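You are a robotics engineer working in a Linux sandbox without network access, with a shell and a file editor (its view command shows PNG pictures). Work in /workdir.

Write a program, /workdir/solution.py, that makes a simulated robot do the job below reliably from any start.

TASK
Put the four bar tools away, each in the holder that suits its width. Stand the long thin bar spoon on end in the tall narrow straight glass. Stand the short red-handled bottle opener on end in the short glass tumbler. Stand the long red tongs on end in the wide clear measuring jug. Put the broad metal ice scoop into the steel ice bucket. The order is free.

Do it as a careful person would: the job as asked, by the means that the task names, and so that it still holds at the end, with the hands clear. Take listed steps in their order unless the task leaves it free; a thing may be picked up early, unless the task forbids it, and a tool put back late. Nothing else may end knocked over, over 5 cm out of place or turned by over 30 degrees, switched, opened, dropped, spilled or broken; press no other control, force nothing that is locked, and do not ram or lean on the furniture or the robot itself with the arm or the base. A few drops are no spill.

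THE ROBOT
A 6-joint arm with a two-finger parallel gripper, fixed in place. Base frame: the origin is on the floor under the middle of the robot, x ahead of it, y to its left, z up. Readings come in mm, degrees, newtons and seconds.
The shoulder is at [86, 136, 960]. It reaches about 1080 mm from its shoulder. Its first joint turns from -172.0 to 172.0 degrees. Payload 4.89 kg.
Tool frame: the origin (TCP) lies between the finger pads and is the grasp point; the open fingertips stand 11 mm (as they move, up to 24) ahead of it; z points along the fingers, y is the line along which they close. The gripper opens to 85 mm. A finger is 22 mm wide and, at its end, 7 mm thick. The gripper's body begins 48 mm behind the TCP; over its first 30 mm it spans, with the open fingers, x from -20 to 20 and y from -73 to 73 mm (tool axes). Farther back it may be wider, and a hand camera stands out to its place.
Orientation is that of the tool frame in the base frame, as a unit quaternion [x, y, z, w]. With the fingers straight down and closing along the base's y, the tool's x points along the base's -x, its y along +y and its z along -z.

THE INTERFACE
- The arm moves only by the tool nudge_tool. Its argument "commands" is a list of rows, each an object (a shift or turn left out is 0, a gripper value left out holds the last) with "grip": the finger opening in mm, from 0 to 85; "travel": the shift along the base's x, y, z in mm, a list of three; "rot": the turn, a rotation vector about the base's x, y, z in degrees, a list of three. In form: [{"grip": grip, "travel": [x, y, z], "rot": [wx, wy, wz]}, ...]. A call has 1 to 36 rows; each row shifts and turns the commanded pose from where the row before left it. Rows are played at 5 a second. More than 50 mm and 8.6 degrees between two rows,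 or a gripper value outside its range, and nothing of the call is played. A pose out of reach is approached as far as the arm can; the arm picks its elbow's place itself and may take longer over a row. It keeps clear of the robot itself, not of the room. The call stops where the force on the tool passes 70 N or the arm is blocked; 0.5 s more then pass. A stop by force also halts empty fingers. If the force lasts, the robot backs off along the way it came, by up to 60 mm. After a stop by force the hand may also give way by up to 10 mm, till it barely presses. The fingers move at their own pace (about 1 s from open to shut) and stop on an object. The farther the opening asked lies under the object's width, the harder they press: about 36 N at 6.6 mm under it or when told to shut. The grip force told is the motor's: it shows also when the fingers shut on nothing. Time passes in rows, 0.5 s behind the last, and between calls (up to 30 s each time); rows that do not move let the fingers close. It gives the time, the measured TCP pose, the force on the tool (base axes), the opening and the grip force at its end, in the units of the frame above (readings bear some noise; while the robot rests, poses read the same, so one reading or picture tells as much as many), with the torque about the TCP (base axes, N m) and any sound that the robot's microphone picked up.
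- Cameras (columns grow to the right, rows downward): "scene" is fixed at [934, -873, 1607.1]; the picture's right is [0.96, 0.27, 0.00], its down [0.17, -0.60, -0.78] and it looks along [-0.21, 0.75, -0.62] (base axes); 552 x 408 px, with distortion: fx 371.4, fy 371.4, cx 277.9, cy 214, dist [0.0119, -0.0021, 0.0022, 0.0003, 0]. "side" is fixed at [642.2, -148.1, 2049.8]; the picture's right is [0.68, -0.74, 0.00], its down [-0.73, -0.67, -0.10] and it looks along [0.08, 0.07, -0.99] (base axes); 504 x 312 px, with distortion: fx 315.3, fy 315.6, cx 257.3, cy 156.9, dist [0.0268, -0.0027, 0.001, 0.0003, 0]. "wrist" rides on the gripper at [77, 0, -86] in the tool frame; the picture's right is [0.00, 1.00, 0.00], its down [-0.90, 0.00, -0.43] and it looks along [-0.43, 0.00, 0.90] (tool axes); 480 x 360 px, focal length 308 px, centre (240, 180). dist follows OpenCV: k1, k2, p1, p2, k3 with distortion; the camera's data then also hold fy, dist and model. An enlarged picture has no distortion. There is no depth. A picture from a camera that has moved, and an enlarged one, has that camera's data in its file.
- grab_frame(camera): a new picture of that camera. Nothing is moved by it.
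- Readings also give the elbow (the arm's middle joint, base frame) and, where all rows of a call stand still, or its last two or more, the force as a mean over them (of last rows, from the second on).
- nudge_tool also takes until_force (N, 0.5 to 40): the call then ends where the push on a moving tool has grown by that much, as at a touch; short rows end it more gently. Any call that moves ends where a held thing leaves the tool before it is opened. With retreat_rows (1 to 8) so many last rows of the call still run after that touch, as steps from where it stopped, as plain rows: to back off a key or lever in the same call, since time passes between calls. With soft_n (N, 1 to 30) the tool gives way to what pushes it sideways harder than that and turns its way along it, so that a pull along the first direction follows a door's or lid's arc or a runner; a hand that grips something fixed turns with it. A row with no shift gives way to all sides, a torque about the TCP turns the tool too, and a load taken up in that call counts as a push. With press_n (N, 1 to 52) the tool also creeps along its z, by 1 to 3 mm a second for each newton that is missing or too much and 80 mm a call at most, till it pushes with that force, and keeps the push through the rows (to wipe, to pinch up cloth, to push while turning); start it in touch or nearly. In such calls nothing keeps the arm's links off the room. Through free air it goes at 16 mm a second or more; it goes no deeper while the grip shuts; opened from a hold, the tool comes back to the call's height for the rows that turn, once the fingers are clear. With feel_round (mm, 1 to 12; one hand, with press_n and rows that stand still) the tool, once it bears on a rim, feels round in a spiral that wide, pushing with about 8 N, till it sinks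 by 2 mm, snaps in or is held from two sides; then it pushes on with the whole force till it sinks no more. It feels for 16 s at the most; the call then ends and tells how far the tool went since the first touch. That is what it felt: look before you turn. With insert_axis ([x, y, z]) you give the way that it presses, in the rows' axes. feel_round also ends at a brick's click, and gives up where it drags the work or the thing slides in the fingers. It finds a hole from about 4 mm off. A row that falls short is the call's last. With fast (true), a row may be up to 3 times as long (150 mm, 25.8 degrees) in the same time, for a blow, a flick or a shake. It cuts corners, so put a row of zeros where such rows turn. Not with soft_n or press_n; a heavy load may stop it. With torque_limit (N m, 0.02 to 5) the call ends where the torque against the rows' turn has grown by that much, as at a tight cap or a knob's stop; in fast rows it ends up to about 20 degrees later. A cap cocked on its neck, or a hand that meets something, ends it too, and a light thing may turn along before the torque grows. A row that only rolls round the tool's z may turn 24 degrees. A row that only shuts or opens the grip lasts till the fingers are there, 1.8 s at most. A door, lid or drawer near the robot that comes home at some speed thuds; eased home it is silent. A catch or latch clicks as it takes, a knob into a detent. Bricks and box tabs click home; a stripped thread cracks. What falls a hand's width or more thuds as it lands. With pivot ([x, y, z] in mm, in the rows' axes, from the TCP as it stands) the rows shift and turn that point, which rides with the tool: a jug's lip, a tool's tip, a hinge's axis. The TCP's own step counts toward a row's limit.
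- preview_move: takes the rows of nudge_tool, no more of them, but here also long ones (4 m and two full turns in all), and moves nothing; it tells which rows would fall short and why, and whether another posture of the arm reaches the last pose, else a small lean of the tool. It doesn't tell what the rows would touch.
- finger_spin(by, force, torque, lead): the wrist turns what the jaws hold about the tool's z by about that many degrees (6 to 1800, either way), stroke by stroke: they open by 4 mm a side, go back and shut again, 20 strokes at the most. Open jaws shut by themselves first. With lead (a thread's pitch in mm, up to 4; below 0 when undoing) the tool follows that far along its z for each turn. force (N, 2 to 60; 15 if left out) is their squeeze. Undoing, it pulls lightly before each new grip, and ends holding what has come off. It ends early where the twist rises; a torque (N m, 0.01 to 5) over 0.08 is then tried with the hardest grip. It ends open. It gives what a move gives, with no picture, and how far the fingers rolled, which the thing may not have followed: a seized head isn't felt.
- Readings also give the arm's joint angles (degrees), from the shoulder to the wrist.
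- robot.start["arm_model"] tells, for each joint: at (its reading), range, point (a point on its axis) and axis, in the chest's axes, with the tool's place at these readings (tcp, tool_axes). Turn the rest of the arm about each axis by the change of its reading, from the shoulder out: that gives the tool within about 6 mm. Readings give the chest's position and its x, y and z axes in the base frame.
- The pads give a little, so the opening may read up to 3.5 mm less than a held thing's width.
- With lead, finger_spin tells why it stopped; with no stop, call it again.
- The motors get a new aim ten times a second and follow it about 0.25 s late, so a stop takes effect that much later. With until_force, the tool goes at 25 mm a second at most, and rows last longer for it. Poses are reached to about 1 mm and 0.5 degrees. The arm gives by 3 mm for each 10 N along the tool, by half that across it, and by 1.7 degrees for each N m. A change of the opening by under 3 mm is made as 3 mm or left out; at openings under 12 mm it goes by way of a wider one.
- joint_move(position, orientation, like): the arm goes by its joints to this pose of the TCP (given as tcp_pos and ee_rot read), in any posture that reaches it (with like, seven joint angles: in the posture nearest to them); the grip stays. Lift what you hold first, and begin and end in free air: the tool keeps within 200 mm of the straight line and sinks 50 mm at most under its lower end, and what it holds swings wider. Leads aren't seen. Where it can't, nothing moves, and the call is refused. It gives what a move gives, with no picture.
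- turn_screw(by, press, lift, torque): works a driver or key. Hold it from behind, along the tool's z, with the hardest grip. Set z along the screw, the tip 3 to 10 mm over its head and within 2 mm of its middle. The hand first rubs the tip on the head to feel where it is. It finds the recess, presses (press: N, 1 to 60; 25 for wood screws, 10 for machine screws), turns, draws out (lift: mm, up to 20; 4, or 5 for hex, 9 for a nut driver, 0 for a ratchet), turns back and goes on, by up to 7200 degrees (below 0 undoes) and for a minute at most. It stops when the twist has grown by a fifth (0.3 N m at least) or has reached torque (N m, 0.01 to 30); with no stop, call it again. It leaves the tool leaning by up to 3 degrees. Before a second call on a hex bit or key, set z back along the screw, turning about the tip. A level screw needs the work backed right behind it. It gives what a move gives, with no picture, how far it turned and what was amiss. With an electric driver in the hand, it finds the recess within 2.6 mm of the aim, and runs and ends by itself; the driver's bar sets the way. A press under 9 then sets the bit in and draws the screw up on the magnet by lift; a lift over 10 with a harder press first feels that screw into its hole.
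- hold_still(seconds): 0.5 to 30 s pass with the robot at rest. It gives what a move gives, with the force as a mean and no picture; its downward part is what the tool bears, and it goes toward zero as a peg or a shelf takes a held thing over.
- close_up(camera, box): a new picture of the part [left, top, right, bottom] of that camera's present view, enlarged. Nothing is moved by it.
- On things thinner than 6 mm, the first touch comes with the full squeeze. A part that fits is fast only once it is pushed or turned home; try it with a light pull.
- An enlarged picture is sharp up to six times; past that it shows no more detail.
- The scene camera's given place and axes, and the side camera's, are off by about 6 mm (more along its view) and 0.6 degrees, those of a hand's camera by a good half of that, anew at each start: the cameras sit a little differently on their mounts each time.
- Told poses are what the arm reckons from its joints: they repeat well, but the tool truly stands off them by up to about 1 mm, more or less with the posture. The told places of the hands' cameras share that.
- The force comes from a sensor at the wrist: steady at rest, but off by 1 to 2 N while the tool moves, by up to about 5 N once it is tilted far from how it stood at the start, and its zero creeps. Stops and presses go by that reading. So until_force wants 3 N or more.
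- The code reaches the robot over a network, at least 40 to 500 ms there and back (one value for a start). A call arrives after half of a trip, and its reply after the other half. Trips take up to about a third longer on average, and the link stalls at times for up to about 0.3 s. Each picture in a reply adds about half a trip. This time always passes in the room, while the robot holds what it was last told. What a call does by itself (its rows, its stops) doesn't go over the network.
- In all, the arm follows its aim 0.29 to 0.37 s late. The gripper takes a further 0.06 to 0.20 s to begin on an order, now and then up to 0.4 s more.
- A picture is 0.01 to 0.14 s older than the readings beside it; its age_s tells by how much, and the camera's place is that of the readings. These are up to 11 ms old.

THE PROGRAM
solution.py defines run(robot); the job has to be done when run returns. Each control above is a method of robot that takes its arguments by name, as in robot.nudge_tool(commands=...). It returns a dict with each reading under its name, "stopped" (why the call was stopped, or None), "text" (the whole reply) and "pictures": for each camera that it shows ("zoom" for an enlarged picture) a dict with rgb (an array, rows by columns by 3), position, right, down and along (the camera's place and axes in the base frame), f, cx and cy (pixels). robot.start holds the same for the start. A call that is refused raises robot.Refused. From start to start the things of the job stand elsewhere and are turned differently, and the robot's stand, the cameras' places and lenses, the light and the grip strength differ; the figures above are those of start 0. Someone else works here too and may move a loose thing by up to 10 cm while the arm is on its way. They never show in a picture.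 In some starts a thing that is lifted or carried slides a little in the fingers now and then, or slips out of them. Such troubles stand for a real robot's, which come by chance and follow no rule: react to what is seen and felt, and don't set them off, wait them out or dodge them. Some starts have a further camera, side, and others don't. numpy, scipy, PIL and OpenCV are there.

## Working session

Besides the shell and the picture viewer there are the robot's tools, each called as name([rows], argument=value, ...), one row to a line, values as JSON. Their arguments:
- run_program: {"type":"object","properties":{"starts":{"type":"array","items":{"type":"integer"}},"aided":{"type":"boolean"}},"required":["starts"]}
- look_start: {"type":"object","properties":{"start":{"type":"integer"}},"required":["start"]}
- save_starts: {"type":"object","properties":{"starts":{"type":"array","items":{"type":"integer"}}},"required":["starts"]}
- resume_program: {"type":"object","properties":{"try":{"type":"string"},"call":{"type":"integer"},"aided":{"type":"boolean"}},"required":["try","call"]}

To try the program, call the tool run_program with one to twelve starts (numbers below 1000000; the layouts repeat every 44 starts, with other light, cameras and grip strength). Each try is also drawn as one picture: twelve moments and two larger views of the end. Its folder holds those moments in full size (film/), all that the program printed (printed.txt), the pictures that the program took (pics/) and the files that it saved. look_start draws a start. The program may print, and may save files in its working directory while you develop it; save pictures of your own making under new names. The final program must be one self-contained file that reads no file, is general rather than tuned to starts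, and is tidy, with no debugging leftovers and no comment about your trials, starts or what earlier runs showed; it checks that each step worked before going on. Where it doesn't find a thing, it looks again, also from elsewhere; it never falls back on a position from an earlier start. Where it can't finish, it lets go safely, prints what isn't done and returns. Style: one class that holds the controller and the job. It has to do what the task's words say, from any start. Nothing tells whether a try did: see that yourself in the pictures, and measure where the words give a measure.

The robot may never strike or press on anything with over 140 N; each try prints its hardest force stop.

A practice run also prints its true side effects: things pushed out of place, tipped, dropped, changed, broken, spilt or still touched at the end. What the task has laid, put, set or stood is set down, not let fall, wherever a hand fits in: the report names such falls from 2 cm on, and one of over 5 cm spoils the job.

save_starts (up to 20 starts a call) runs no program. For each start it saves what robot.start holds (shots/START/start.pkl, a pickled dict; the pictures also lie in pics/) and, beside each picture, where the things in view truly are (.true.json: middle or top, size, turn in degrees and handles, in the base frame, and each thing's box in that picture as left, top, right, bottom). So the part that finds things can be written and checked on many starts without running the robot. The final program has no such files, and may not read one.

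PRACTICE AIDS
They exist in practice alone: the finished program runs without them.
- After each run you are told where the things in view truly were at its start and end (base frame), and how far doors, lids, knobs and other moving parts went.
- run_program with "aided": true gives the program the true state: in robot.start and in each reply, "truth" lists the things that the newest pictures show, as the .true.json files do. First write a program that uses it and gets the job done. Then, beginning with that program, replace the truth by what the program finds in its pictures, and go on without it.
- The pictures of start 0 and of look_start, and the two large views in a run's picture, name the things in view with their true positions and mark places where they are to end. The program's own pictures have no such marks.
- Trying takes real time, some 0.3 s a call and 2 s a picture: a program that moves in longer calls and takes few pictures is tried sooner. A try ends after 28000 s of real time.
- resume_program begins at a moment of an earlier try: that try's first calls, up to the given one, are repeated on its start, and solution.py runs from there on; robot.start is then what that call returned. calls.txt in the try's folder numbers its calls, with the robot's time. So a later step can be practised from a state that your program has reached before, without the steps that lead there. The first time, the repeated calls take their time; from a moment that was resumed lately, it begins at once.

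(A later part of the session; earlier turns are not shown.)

View /workdir/view/a.png

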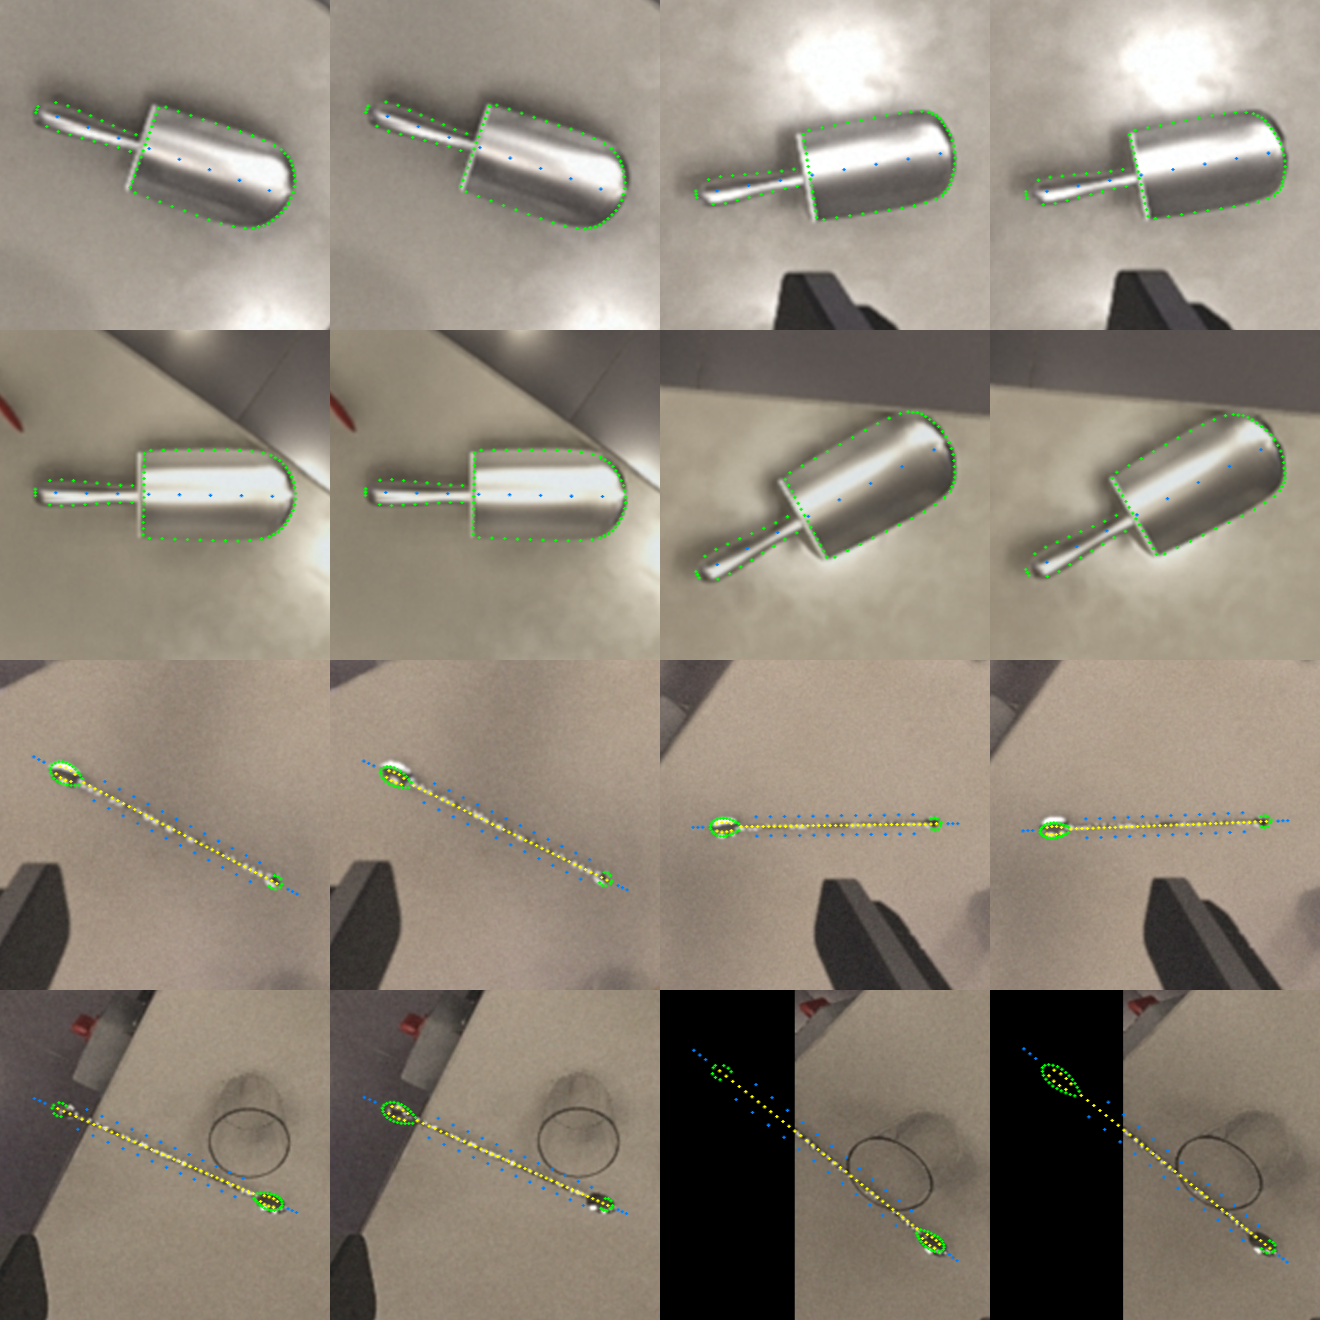

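```bash
cd /workdir/dev; ls -la; cat p0_head.py p1_see.py
```

```text
total 144
drwxr-xr-x 2 agent agent  4096 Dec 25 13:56 .
drwxr-xr-x 8 agent agent  4096 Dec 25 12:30 ..
-rw-r--r-- 1 agent agent   117 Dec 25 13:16 build_aided.sh
-rw-r--r-- 1 agent agent  3846 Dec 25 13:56 cal.pkl
-rw-r--r-- 1 agent agent   924 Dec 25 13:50 calib.py
-rw-r--r-- 1 agent agent  2508 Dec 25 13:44 common.py
-rw-r--r-- 1 agent agent   814 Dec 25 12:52 ev.py
-rw-r--r-- 1 agent agent  1801 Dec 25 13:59 lab.py
-rw-r--r-- 1 agent agent    96 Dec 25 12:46 logfile.py
-rw-r--r-- 1 agent agent   661 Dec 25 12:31 mont.py
-rw-r--r-- 1 agent agent  7471 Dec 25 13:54 p0_head.py
-rw-r--r-- 1 agent agent 16038 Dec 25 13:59 p1_see.py
-rw-r--r-- 1 agent agent 17517 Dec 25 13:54 p2_plan.py
-rw-r--r-- 1 agent agent  1900 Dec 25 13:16 p3_move.py
-rw-r--r-- 1 agent agent  5916 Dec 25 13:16 p4_job.py
-rw-r--r-- 1 agent agent  5541 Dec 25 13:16 p5_aided.py
-rw-r--r-- 1 agent agent  4698 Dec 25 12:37 room.pkl
-rw-r--r-- 1 agent agent  2301 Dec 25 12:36 room.py
-rw-r--r-- 1 agent agent   189 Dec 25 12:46 short.sh
-rw-r--r-- 1 agent agent   237 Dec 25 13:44 sum.sh
-rw-r--r-- 1 agent agent   702 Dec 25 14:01 t.py
-rw-r--r-- 1 agent agent  1169 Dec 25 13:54 t_find.py
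-rw-r--r-- 1 agent agent  1025 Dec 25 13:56 t_find2.py
-rw-r--r-- 1 agent agent  2010 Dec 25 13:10 t_plan.py
-rw-r--r-- 1 agent agent   420 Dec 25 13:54 truthutil.py
"""Puts four bar tools away, each on end in its own holder.

Lengths are in mm and angles in radians unless a name says otherwise. Poses are 4 x 4 matrices in the base frame.
A tool's own frame has its origin at the tip that goes down, x along the tool and z up as it lies.
"""
from dataclasses import dataclass

import cv2
import numpy as np
from scipy.spatial.transform import Rotation

COUNTER = 850.0     # height of the counter's top
APPROACH = 100.0    # how far from a grasp the hand stops for a look
LIFT = 45.0         # how far a tool is lifted before it is carried
HOVER = 30.0        # how far over the rim a tool's tip stops for a look
RETREAT = 105.0     # how far the hand draws back from a tool that it has stood
UP = np.array([0.0, 0.0, 1.0])
FINGERS_DOWN = np.diag([-1.0, 1.0, -1.0])
# Rows of places from which the hand camera surveys the counter: reach, height, outward tilt and bearings in degrees.
SURVEY = ((470, 1340, -14, (35, 5, -25, -55)), (560, 1350, 6, (-60, -36, -12, 12, 36)),
          (700, 1350, 26, (26, 8, -10, -28, -46)))


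@dataclass(frozen=True)
class Holder:
    name: str
    radius: float       # of the rim's middle
    height: float
    floor: float        # height of the inner floor
    wall: float         # half the thickness of the rim
    girth: float        # outer radius just under the rim
    lean: float         # degrees from upright at which its tool is let go
    overhang: float     # how far that tool may come to lean out over the rim


@dataclass(frozen=True)
class Tool:
    name: str
    holder: Holder
    length: float
    axis: float         # height of its axis as it lies
    body: tuple         # (distance from the tip, radius) pairs that enclose it
    grips: tuple        # distances from the tip at which it may be taken, the best first
    slants: tuple       # slants of the hand towards the tip in degrees, the best first
    opening: float      # finger opening that passes it freely
    held: tuple         # least and greatest finger opening while it is held


GLASS = Holder("tall glass", 31.0, 150.0, 12.0, 2.0, 32.0, 6.0, 55.0)
TUMBLER = Holder("tumbler", 39.0, 92.0, 12.0, 2.0, 40.0, 11.0, 15.0)
JUG = Holder("measuring jug", 59.5, 145.0, 7.0, 2.0, 60.0, 12.0, 15.0)
BUCKET = Holder("ice bucket", 90.5, 190.0, 7.0, 5.0, 103.0, 14.0, 0.0)
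HOLDERS = (GLASS, TUMBLER, JUG, BUCKET)
JUG_HANDLE_AND_SPOUT = np.array([(72, 0, 129, 13), (92, 0, 120, 14), (96, 0, 95, 13), (95, 0, 70, 13),
                                 (94, 0, 45, 13), (-60, 0, 136, 14)], float)

OPENER = Tool("bottle opener", TUMBLER, 140.0, 11.0, ((14, 19), (30, 19), (50, 9), (110, 12), (132, 10)),
              (114.0, 90.0), (30, 20, 40, 10, 0, -20), 44.0, (17.0, 26.0))
SCOOP = Tool("ice scoop", BUCKET, 219.0, 27.0, ((22, 30), (40, 38), (108, 38), (145, 10), (210, 12)),
             (195.0, 183.0), (35, 42, 28, 20, 0, -20), 48.0, (17.0, 26.0))
TONGS = Tool("tongs", JUG, 288.0, 15.0, ((10, 15), (60, 14), (240, 12), (276, 15)),
             (190.0, 215.0, 150.0), (30, 20, 40, 10, 0, -20), 62.0, (9.0, 20.0))
SPOON = Tool("bar spoon", GLASS, 290.0, 3.0, ((10, 11), (30, 12), (45, 4), (270, 4), (283, 8)),
             (225.0, 240.0, 205.0, 170.0, 130.0, 90.0), (0,), 30.0, (1.5, 8.0))
TOOLS = (OPENER, SCOOP, TONGS, SPOON)


def rigid(rotation, position):
    """Poses from rotation matrices and positions, which broadcast against each other."""
    rotation, position = np.asarray(rotation, float), np.asarray(position, float)
    pose = np.zeros(np.broadcast_shapes(rotation.shape[:-2], position.shape[:-1]) + (4, 4))
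    pose[..., :3, :3], pose[..., :3, 3], pose[..., 3, 3] = rotation, position, 1.0
    return pose


def turn(axis, angle):
    """Rotation matrices about the x, y or z axis (0, 1 or 2)."""
    angle = np.asarray(angle, float)
    i, j = (axis + 1) % 3, (axis + 2) % 3
    matrix = np.zeros(angle.shape + (3, 3))
    matrix[..., axis, axis] = 1.0
    matrix[..., i, i] = matrix[..., j, j] = np.cos(angle)
    matrix[..., j, i], matrix[..., i, j] = np.sin(angle), -np.sin(angle)
    return matrix


def shifted(pose, shift):
    return rigid(pose[..., :3, :3], pose[..., :3, 3] + shift)


def carried(pose, points):
    """Points given in the frames of the poses, in the base frame: (..., points, 3)."""
    return points @ np.swapaxes(pose[..., :3, :3], -1, -2) + pose[..., None, :3, 3]


def combinations(*values):
    return [a.ravel() for a in np.meshgrid(*values, indexing="ij")]


def wrapped(angle):
    return (angle + np.pi) % (2 * np.pi) - np.pi


def fingertip_reach(opening):
    """How far the fingertips stand ahead of the TCP."""
    return np.sqrt(57.0 ** 2 - (opening / 2 - 6.5) ** 2) - 33.3


def hand_spheres(opening):
    """Spheres (x, y, z, radius) in the TCP's frame that enclose the hand; the first four are the fingers."""
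    half, tip = opening / 2, fingertip_reach(opening)
    pairs = [(0, half + 4, tip - 9, 12), (0, half + 7, tip - 30, 14), (0, half * 0.7 + 24, tip - 52, 18),
             (0, 54, -74, 19), (0, 18, -70, 26)]
    singles = [(0, 0, -122, 42), (0, 0, -160, 42), (0, 0, -200, 44), (0, 0, -255, 52),
               (81, 0, -101, 21), (54, 0, -114, 13), (-41, 0, -103, 24)]
    return np.array([(x, side * y, z, r) for x, y, z, r in pairs for side in (1, -1)] + singles, float)


def tool_spheres(tool, spread=False):
    """Spheres along a tool, in its own frame; spread is for tongs that have sprung open."""
    along, radius = np.array(tool.body, float).T
    u = np.linspace(along[0], along[-1], int(tool.length / 20))
    r = np.interp(u, along, radius)
    if spread and tool is TONGS:
        y = np.interp(u, (0, 264), (34, 4))
        return np.r_[np.c_[u, y, 0 * u, r], np.c_[u, -y, 0 * u, r]]
    return np.c_[u, 0 * u, 0 * u, r]


def placed_spheres(pose, spheres):
    centres = carried(pose, spheres[:, :3])
    return np.concatenate([centres, np.broadcast_to(spheres[:, 3:], centres.shape[:-1] + (1,))], -1)


def own_middle(thing):
    return np.array([thing.length / 2, 0, 0] if thing in TOOLS else [0, 0, thing.height / 2])


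def posed(thing, place):
    """Poses from places; a place is the x, y and z of a thing's middle, its heading, its pitch and its roll."""
    rotation = turn(2, place[..., 3]) @ turn(1, place[..., 4]) @ turn(0, place[..., 5])
    return rigid(rotation, place[..., :3] - rotation @ own_middle(thing))


def place_of(thing, pose):
    return np.r_[middle(thing, pose), Rotation.from_matrix(pose[:3, :3]).as_euler("ZYX")]


def resting(thing, x, y, heading):
    """Places of a tool that lies, or a holder that stands, on the counter."""
    height = COUNTER + (thing.axis if thing in TOOLS else thing.height / 2)
    return np.stack(np.broadcast_arrays(x, y, height, heading, 0.0, 0.0), -1)


def middle(thing, pose):
    return pose[..., :3, :3] @ own_middle(thing) + pose[..., :3, 3]


def apart(thing, pose, other):
    """How far the ends of a tool, or the axis of a holder, lie apart in two poses."""
    ends = np.array([[0.0, 0, 0], [thing.length if thing in TOOLS else 0, 0, 0]])
    return np.linalg.norm(carried(pose, ends) - carried(other, ends), axis=-1).max(-1)


def sphere_gap(some, others):
    """Least distance between two sets of spheres."""
    a, b = some[..., :3], others[..., :3]
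    square = (a * a).sum(-1)[..., None] + (b * b).sum(-1)[..., None, :] - 2 * a @ np.swapaxes(b, -1, -2)
    return (np.sqrt(np.maximum(square, 0)) - some[..., 3:] - others[..., None, :, 3]).min((-1, -2))



# An outline is a table with a row for each sample: its place (3), the way it runs (3), how far to the side it is
# seen, and its weights (3) for an edge, for red colour and for a thin part. A weight below zero: none belongs there.
EDGE, RED, THIN = np.eye(3)


def line(points, step, weights=EDGE, radii=None):
    """Samples along a line or, with radii, along both sides of a round body."""
    points = np.array(points, float)
    marks = np.r_[0, np.cumsum(np.linalg.norm(np.diff(points, axis=0), axis=1))]
    cuts = np.linspace(0, marks[-1], max(round(marks[-1] / step), 1) + 1)
    ends = np.stack([np.interp(cuts, marks, column) for column in points.T], 1)
    way = np.diff(ends, axis=0)
    way /= np.linalg.norm(way, axis=1, keepdims=True)
    radius = np.interp((cuts[1:] + cuts[:-1]) / 2, marks, np.broadcast_to(radii or 0.0, marks.shape))
    return np.concatenate([np.c_[(ends[1:] + ends[:-1]) / 2, way, side * radius, np.tile(weights, (len(way), 1))]
                           for side in ((1, -1) if radii else (1,))])


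def stretch(start, end, step, weights):
    """Samples along a tool's axis."""
    return line([(start, 0, 0), (end, 0, 0)], step, weights)


def rod(profile, step, weights=EDGE, axis=0):
    """Both sides of a round body along the x or z axis, from (distance, radius) pairs."""
    return line([at * np.eye(3)[axis] for at, _ in profile], step, weights, [radius for _, radius in profile])


def ring(radius, height, step, weights=EDGE, x=0.0, tube=None):
    angle = np.linspace(0, 2 * np.pi, 73)
    return line(np.c_[x + radius * np.cos(angle), radius * np.sin(angle), 0 * angle + height], step, weights, tube)


def mirrored(samples, axis=1):
    sign = np.ones(10)
    sign[[axis, axis + 3]] = -1
    return np.r_[samples, samples * sign]


def tongs_outline(spread):
    """The tongs with their tips that far to each side."""
    def arm(*points):
        return [(u, np.interp(u, (0, 250), (spread, 8)), z) for u, z in points]
    plate = np.r_[line(arm((0, 0), (3, 9), (18, 14.5), (36, 12), (52, 5)), 9), line(arm((54, 6), (99, 9)), 15),
                  line(arm((99, 10.5), (244, 10.5)), 18)]
    colours = np.r_[line(arm((6, 0), (46, 0)), 10, 2 * RED), line(arm((64, 0), (90, 0)), 13, -2 * RED),
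                    line(arm((104, 0), (240, 0)), 17, 2 * RED)]
    return np.r_[mirrored(np.r_[mirrored(plate, 2), colours]), ring(7, 0, 9, x=280), stretch(260, 284, 8, 2 * RED)]


OUTLINES = {
    SPOON: np.r_[mirrored(line([(0, 0, 2), (2, 5.5, 2), (8, 10.5, 2), (17, 12, 2), (28, 9, 2), (38, 3, 2)], 4)),
                 mirrored(line([(6, 4, 2), (17, 7, 2), (30, 4, 2)], 6, THIN)), stretch(36, 288, 7, 1.5 * THIN - 2 * RED),
                 rod([(276, 6), (282, 7.5), (288, 6)], 4), line([(290, -4, 0), (290, 4, 0)], 4),
                 rod([(50, 12), (265, 12)], 18, -1.5 * THIN),
                 stretch(-24, -6, 6, -2 * THIN), stretch(296, 314, 6, -2 * THIN)],
    OPENER: np.r_[mirrored(line([(2.7, 0, 0), (2.7, 10, 0), (5, 15.5, 0), (10, 17.5, 0), (29, 17.5, 0), (36, 13, 0),
                                 (41, 5, 0)], 6, 0.5 * EDGE + THIN - RED)),
                  rod([(50, 7.5), (109, 11.5), (131, 10.3), (137, 7)], 8), line([(140, -4, 0), (140, 4, 0)], 4),
                  stretch(54, 136, 8, 2 * RED), stretch(12, 28, 8, -3 * THIN), stretch(146, 158, 6, -2 * RED),
                  rod([(60, 20), (135, 22)], 18, -RED)],
    SCOOP: np.r_[mirrored(np.r_[line([(0, 0, -21), (1.5, 11, -20), (7, 21, -17), (14, 29, -11), (26, 35, -4)], 5),
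                                line([(26, 35, -4), (40, 37, 1), (56, 37.5, 4), (129, 36, 5)], 10),
                                line([(129, 36, 5), (129, 0, 5)], 5)]),
                 rod([(134, 7), (147, 7), (200, 11), (212, 9.5)], 10), line([(219, -4, 0), (219, 4, 0)], 3),
                 stretch(10, 215, 25, -3 * RED)],
    TONGS: tongs_outline(35),
    GLASS: np.r_[ring(31, 150, 7), ring(30, 6, 14, 0.7 * EDGE), rod([(8, 30), (145, 31.5)], 17, axis=2)],
    TUMBLER: np.r_[ring(39, 92, 8), ring(36, 6, 16, 0.7 * EDGE), rod([(8, 36.5), (88, 40)], 13, axis=2)],
    JUG: np.r_[ring(60, 144.5, 13), ring(49.5, 2, 14), rod([(5, 52), (140, 60.5)], 11, axis=2)],
    BUCKET: np.r_[ring(91, 184.5, 18, tube=3.8), ring(80, 2, 25, 0.5 * EDGE), rod([(5, 80), (165, 87)], 16, axis=2)],
}
JUG_HANDLE = line([(62, 0, 133), (92, 0, 124), (97, 0, 110), (94, 0, 36)], 8, radii=9.0)


class View:
    """A picture with its camera: where things fall in it, and how well it shows an outline."""

    def __init__(self, picture, correction=np.eye(4)):
        self.rgb = np.asarray(picture["rgb"], np.uint8)
        self.told = rigid(np.transpose([picture["right"], picture["down"], picture["along"]]), picture["position"])
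        self.pose = self.told @ correction
        self.focal = picture["f"], picture.get("fy", picture["f"])
        self.centre = picture["cx"], picture["cy"]
        self.distortion = picture.get("dist")
        self.depth = np.full(self.rgb.shape[:2], 1e4, np.float32)
        self.maps = {}

    def pixels(self, x, y, z):
        """Column and row of points in the camera's frame, counted from the middle of the first pixel."""
        z = np.maximum(z, 1)
        x, y = np.clip(x / z, -2, 2), np.clip(y / z, -2, 2)
        if self.distortion:
            k1, k2, p1, p2, _ = self.distortion
            square = x * x + y * y
            gain = 1 + square * (k1 + k2 * square) + 2 * (p1 * y + p2 * x)
            x, y = x * gain + p2 * square, y * gain + p1 * square
        return self.centre[0] - 0.5 + self.focal[0] * x, self.centre[1] - 0.5 + self.focal[1] * y

    def project(self, points):
        """Column, row and depth of points in the base frame."""
        x, y, z = carried(np.linalg.inv(self.pose), points).T
        return *self.pixels(x, y, z), z

    def hide(self, spheres):
        """Leaves out what lies in or behind these spheres."""
        cover = np.full_like(self.depth, 1e4)
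        for u, v, z, radius in sorted(zip(*self.project(spheres[:, :3]), spheres[:, 3]), key=lambda disc: -disc[2]):
            if z > radius + 15:
                cv2.circle(cover, (round(u), round(v)), round(self.focal[0] * radius / z), float(z - radius), -1)
        self.depth = np.minimum(self.depth, cover)

    def features(self, blur, scale):
        """Maps of how sharp edges run (as the doubled angle), of red colour and of thin parts, at these pixels a mm."""
        blur, window = (2 ** (round(2 * np.log2(size)) / 2) for size in (np.clip(blur * scale, 0.7, 11), 25 * scale))
        if (blur, window) not in self.maps:
            def smooth(image, share):
                return cv2.GaussianBlur(image, (0, 0), share * blur)
            light = np.log(self.rgb + np.float32(25))
            gx, gy = (cv2.Scharr(smooth(light, 0.55), cv2.CV_32F, *order, scale=1 / 32) for order in ((1, 0), (0, 1)))
            xx, yy, xy = (smooth(product.mean(-1), 0.8) for product in (gx * gx, gy * gy, gx * gy))
            energy = xx + yy
            energy = 2 * np.percentile(energy, 30) + (0.004 / blur) ** 2 + 0.5 * energy + 1.5 * smooth(energy, 3)
            rgb = cv2.GaussianBlur(self.rgb.astype(np.float32), (0, 0), 0.6)
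            red = np.clip((rgb[..., 0] - rgb[..., 1:].max(-1)) / (rgb[..., 0] + 15) * 5 - 1.1, 0, 1)
            ground = cv2.medianBlur(self.rgb[..., 1], 2 * int(min(window, 100)) + 1)
            thin = smooth(np.abs(light[..., 1] - np.log(ground + np.float32(25))), 0.8)
            self.maps[blur, window] = np.float32(np.dstack([
                (yy - xx) / energy, -2 * xy / energy, np.minimum(1.3 * smooth(red, 0.7), 1),
                thin / (0.07 + 0.6 * thin + 0.7 * smooth(thin, 3))]))
        return self.maps[blur, window]

    def shows(self, outline, poses, blur):
        """For each pose and sample: how well it is borne out, and whether it is in sight. The blur is in mm."""
        local = (np.linalg.inv(self.pose) @ poses).astype(np.float32)
        samples = outline.T.astype(np.float32)
        x, y, z = np.swapaxes(local[:, :3, :3] @ samples[:3] + local[:, :3, 3:], 0, 1)
        a, b, c = np.swapaxes(local[:, :3, :3] @ samples[3:6], 0, 1)
        nx, ny, nz = b * z - c * y, c * x - a * z, a * y - b * x
        aside = samples[6] / np.sqrt(np.maximum(nx * nx + ny * ny + nz * nz - samples[6] ** 2, 1))
        x, y, z = x + aside * nx, y + aside * ny, z + aside * nz
        u, v = self.pixels(x, y, z)
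        seen = (z > 20) & (z < cv2.remap(self.depth, u, v, cv2.INTER_NEAREST))
        if not seen.any():
            return 0 * u, seen
        found = cv2.remap(self.features(blur, self.focal[0] / z[seen].mean()), u, v, cv2.INTER_LINEAR)
        du, dv = a * z - c * x, b * z - c * y
        edge = (found[..., 0] * (du * du - dv * dv) + found[..., 1] * 2 * du * dv) / (du * du + dv * dv + 1)
        return (samples[7] * edge + samples[8] * found[..., 2] + samples[9] * found[..., 3]) * seen, seen


def tally(outline, views, poses, blur):
    """For each pose and sample, summed over the views: how well it is borne out, and how often it is in sight."""
    total, count = np.zeros((2, len(poses), len(outline)), np.float32)
    centres = carried(poses, outline[:, :3].mean(0, keepdims=True))[:, 0]
    size = np.linalg.norm(outline[:, :3].std(0)) * 1.5 + 10
    for view in views:
        u, v, z = view.project(centres)
        rows, columns = view.depth.shape
        beside = np.maximum(np.abs(u - columns / 2) - columns / 2, np.abs(v - rows / 2) - rows / 2)
        near = np.flatnonzero((z > 0) & (beside * z < size * view.focal[0]))
        for some in np.array_split(near, 1 + len(near) * len(outline) // 100000) if len(near) else ():
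            value, seen = view.shows(outline, poses[some], blur)
            total[some] += value
            count[some] += seen
    return total, count


def match(outline, views, poses, blur):
    """How well the views together show an outline at each of the poses: about 0 for nothing, 0.4 for a clear sight."""
    weights = np.maximum(outline[:, 7:], 0).sum(1)
    total, count = tally(outline, views, poses, blur)
    return total.sum(1) / ((count + 0.4) @ weights)


def climb(rate, starts, steps, rounds=10, brood=24):
    """Improves each start (a row of numbers) by random steps that shrink; returns the rows, best first, and their rates."""
    random = np.random.default_rng(0)
    best = np.array(starts, float)
    for share in np.geomspace(1, 0.12, rounds):
        moves = random.normal(size=(len(best), brood, len(steps))) * steps * share
        moves[:, 0] = 0
        tries = best[:, None] + moves
        rates = rate(tries.reshape(-1, len(steps))).reshape(len(best), brood)
        best, rates = tries[np.arange(len(best)), rates.argmax(1)], rates.max(1)
    order = np.argsort(-rates)
    return best[order], rates[order]


def peaks(rates, count):
    """Rows and columns of the highest separate peaks of a map."""
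    rows, columns = np.nonzero(rates == cv2.dilate(rates, np.ones((7, 7))))
    best = np.argsort(-rates[rows, columns])[:count]
    return rows[best], columns[best]


def likely_stands(holder, views, low, high):
    """Places (see posed) between two corners of the counter where a holder may well stand."""
    x, y = np.meshgrid(np.arange(low[0], high[0], 7), np.arange(low[1], high[1], 7))
    places = resting(holder, x, y, 0)
    rates = match(OUTLINES[holder][::2], views, posed(holder, places).reshape(-1, 4, 4), 4.5)
    return places[peaks(rates.reshape(x.shape), 6)]


def likely_lies(tool, views, low, high, lift=0.0):
    """Places between two corners of the counter where a tool may well lie; its outline is slid over a plan view."""
    cell = 3.0
    half = int(tool.length / 2 / cell) + 10
    x, y = np.meshgrid(*(np.arange(a - half * cell, b + half * cell, cell) for a, b in zip(low, high)))
    probes = np.array([(0, 0, 0, np.cos(angle), np.sin(angle), 0, 0, *weights) for angle, weights in zip(
        np.radians((0, 90, 45, 135, 0, 0)), (EDGE, EDGE, EDGE, EDGE, RED, THIN))])
    points = np.c_[x.ravel(), y.ravel(), np.full(x.size, COUNTER + tool.axis + lift)]
    total, count = tally(probes, views, rigid(np.eye(3), points), 4.0)
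    seen = (total / (count + 0.4)).reshape(x.shape + (6,))
    plan = np.dstack([(seen[..., 0:4:2] - seen[..., 1:4:2]) / 2, seen[..., 4:]])
    outline = OUTLINES[tool]
    spots = outline[:, :3] + outline[:, 6:7] * np.cross(outline[:, 3:6], -UP) - own_middle(tool)
    headings = np.linspace(0, 2 * np.pi, int(tool.length / 3), endpoint=False)
    rates = []
    for heading in headings:
        columns, rows, _ = np.rint(spots @ turn(2, heading).T / cell + half).astype(int).T
        doubled = 2 * (np.arctan2(outline[:, 4], outline[:, 3]) + heading)
        weights = np.c_[outline[:, 7] * np.cos(doubled), outline[:, 7] * np.sin(doubled), outline[:, 8:]]
        stencil = np.zeros((2 * half + 1, 2 * half + 1, 4), np.float32)
        np.add.at(stencil, (rows, columns), weights)
        rates.append(cv2.matchTemplate(plan, stencil, cv2.TM_CCORR))
    rows, columns = peaks(np.max(rates, 0), 6)
    heading = headings[np.argmax(rates, 0)[rows, columns]]
    places = np.concatenate([resting(tool, x[rows + half, columns + half], y[rows + half, columns + half], heading + flip)
                             for flip in (0, np.pi)])
    return places + [0, 0, lift, 0, 0, 0]


def settle(thing, views, places, steps, blurs=(4.0, 1.6)):
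    """Fits a thing to the views from some likely places; returns its best pose and how well that is shown."""
    for blur in blurs:
        places, rates = climb(lambda tries: match(OUTLINES[thing], views, posed(thing, tries), blur),
                              places, np.multiply(steps, blur), rounds=3 * np.count_nonzero(steps))
        places = places[:3]
    return posed(thing, places[0]), rates[0]


def find(thing, views, low, high):
    """The best pose for a thing that rests between two corners of the counter, and how well that is shown."""
    if thing in HOLDERS:
        return settle(thing, views, likely_stands(thing, views, low, high), (1, 1, 0, 0, 0, 0))
    return settle(thing, views, likely_lies(thing, views, low, high), (1, 1, 0, 1.5 / thing.length, 0, 0.03))


def fit_camera(views, where, error, moving):
    """Corrects the views of one camera, whose pose is off by about that many mm, so that they fit the things.

    A camera that moves sees each thing from several places; only its views' agreement counts then.
    """
    sights = {thing: [view for view in views if view.shows(OUTLINES[thing], pose[None], 4.0)[1].mean() > 0.5]
              for thing, pose in where.items()}
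    spread = np.repeat([error, np.radians(error / 10)], 3)

    def correction(numbers):
        return rigid(Rotation.from_rotvec(numbers[..., 3:]).as_matrix(), numbers[..., :3])

    def rate(tries, blur):
        total = -0.01 * ((tries / spread) ** 2).sum(1)
        undo = np.linalg.inv(correction(tries))
        for thing, seen_in in sights.items():
            poses = [view.pose @ undo @ np.linalg.inv(view.told) @ where[thing] for view in seen_in]
            if moving and poses:
                centre = middle(thing, where[thing])
                drifts = [(middle(thing, pose) - centre, view.pose[:3, 3] - centre) for view, pose in zip(seen_in, poses)]
                drift = np.mean([shift - np.outer(shift[:, 2] / ray[2], ray) for shift, ray in drifts], 0)
                poses = [shifted(pose, -drift) for pose in poses]
            total = total + sum(view.shows(OUTLINES[thing], pose, blur)[0].mean(1) for view, pose in zip(seen_in, poses))
        return total

    now = np.linalg.inv(views[0].told) @ views[0].pose
    best = np.tile(np.r_[now[:3, 3], Rotation.from_matrix(now[:3, :3]).as_rotvec()], (1 if moving else 5, 1))
    best, _ = climb(lambda tries: rate(tries, 4.0), best, spread * (1 if moving else 1.5), 12, 40)
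    best, _ = climb(lambda tries: rate(tries, 1.6), best[:1], spread / 2, 25, 60)
    for view in views:
        view.pose = view.told @ correction(best[0])
    return correction(best[0])
```

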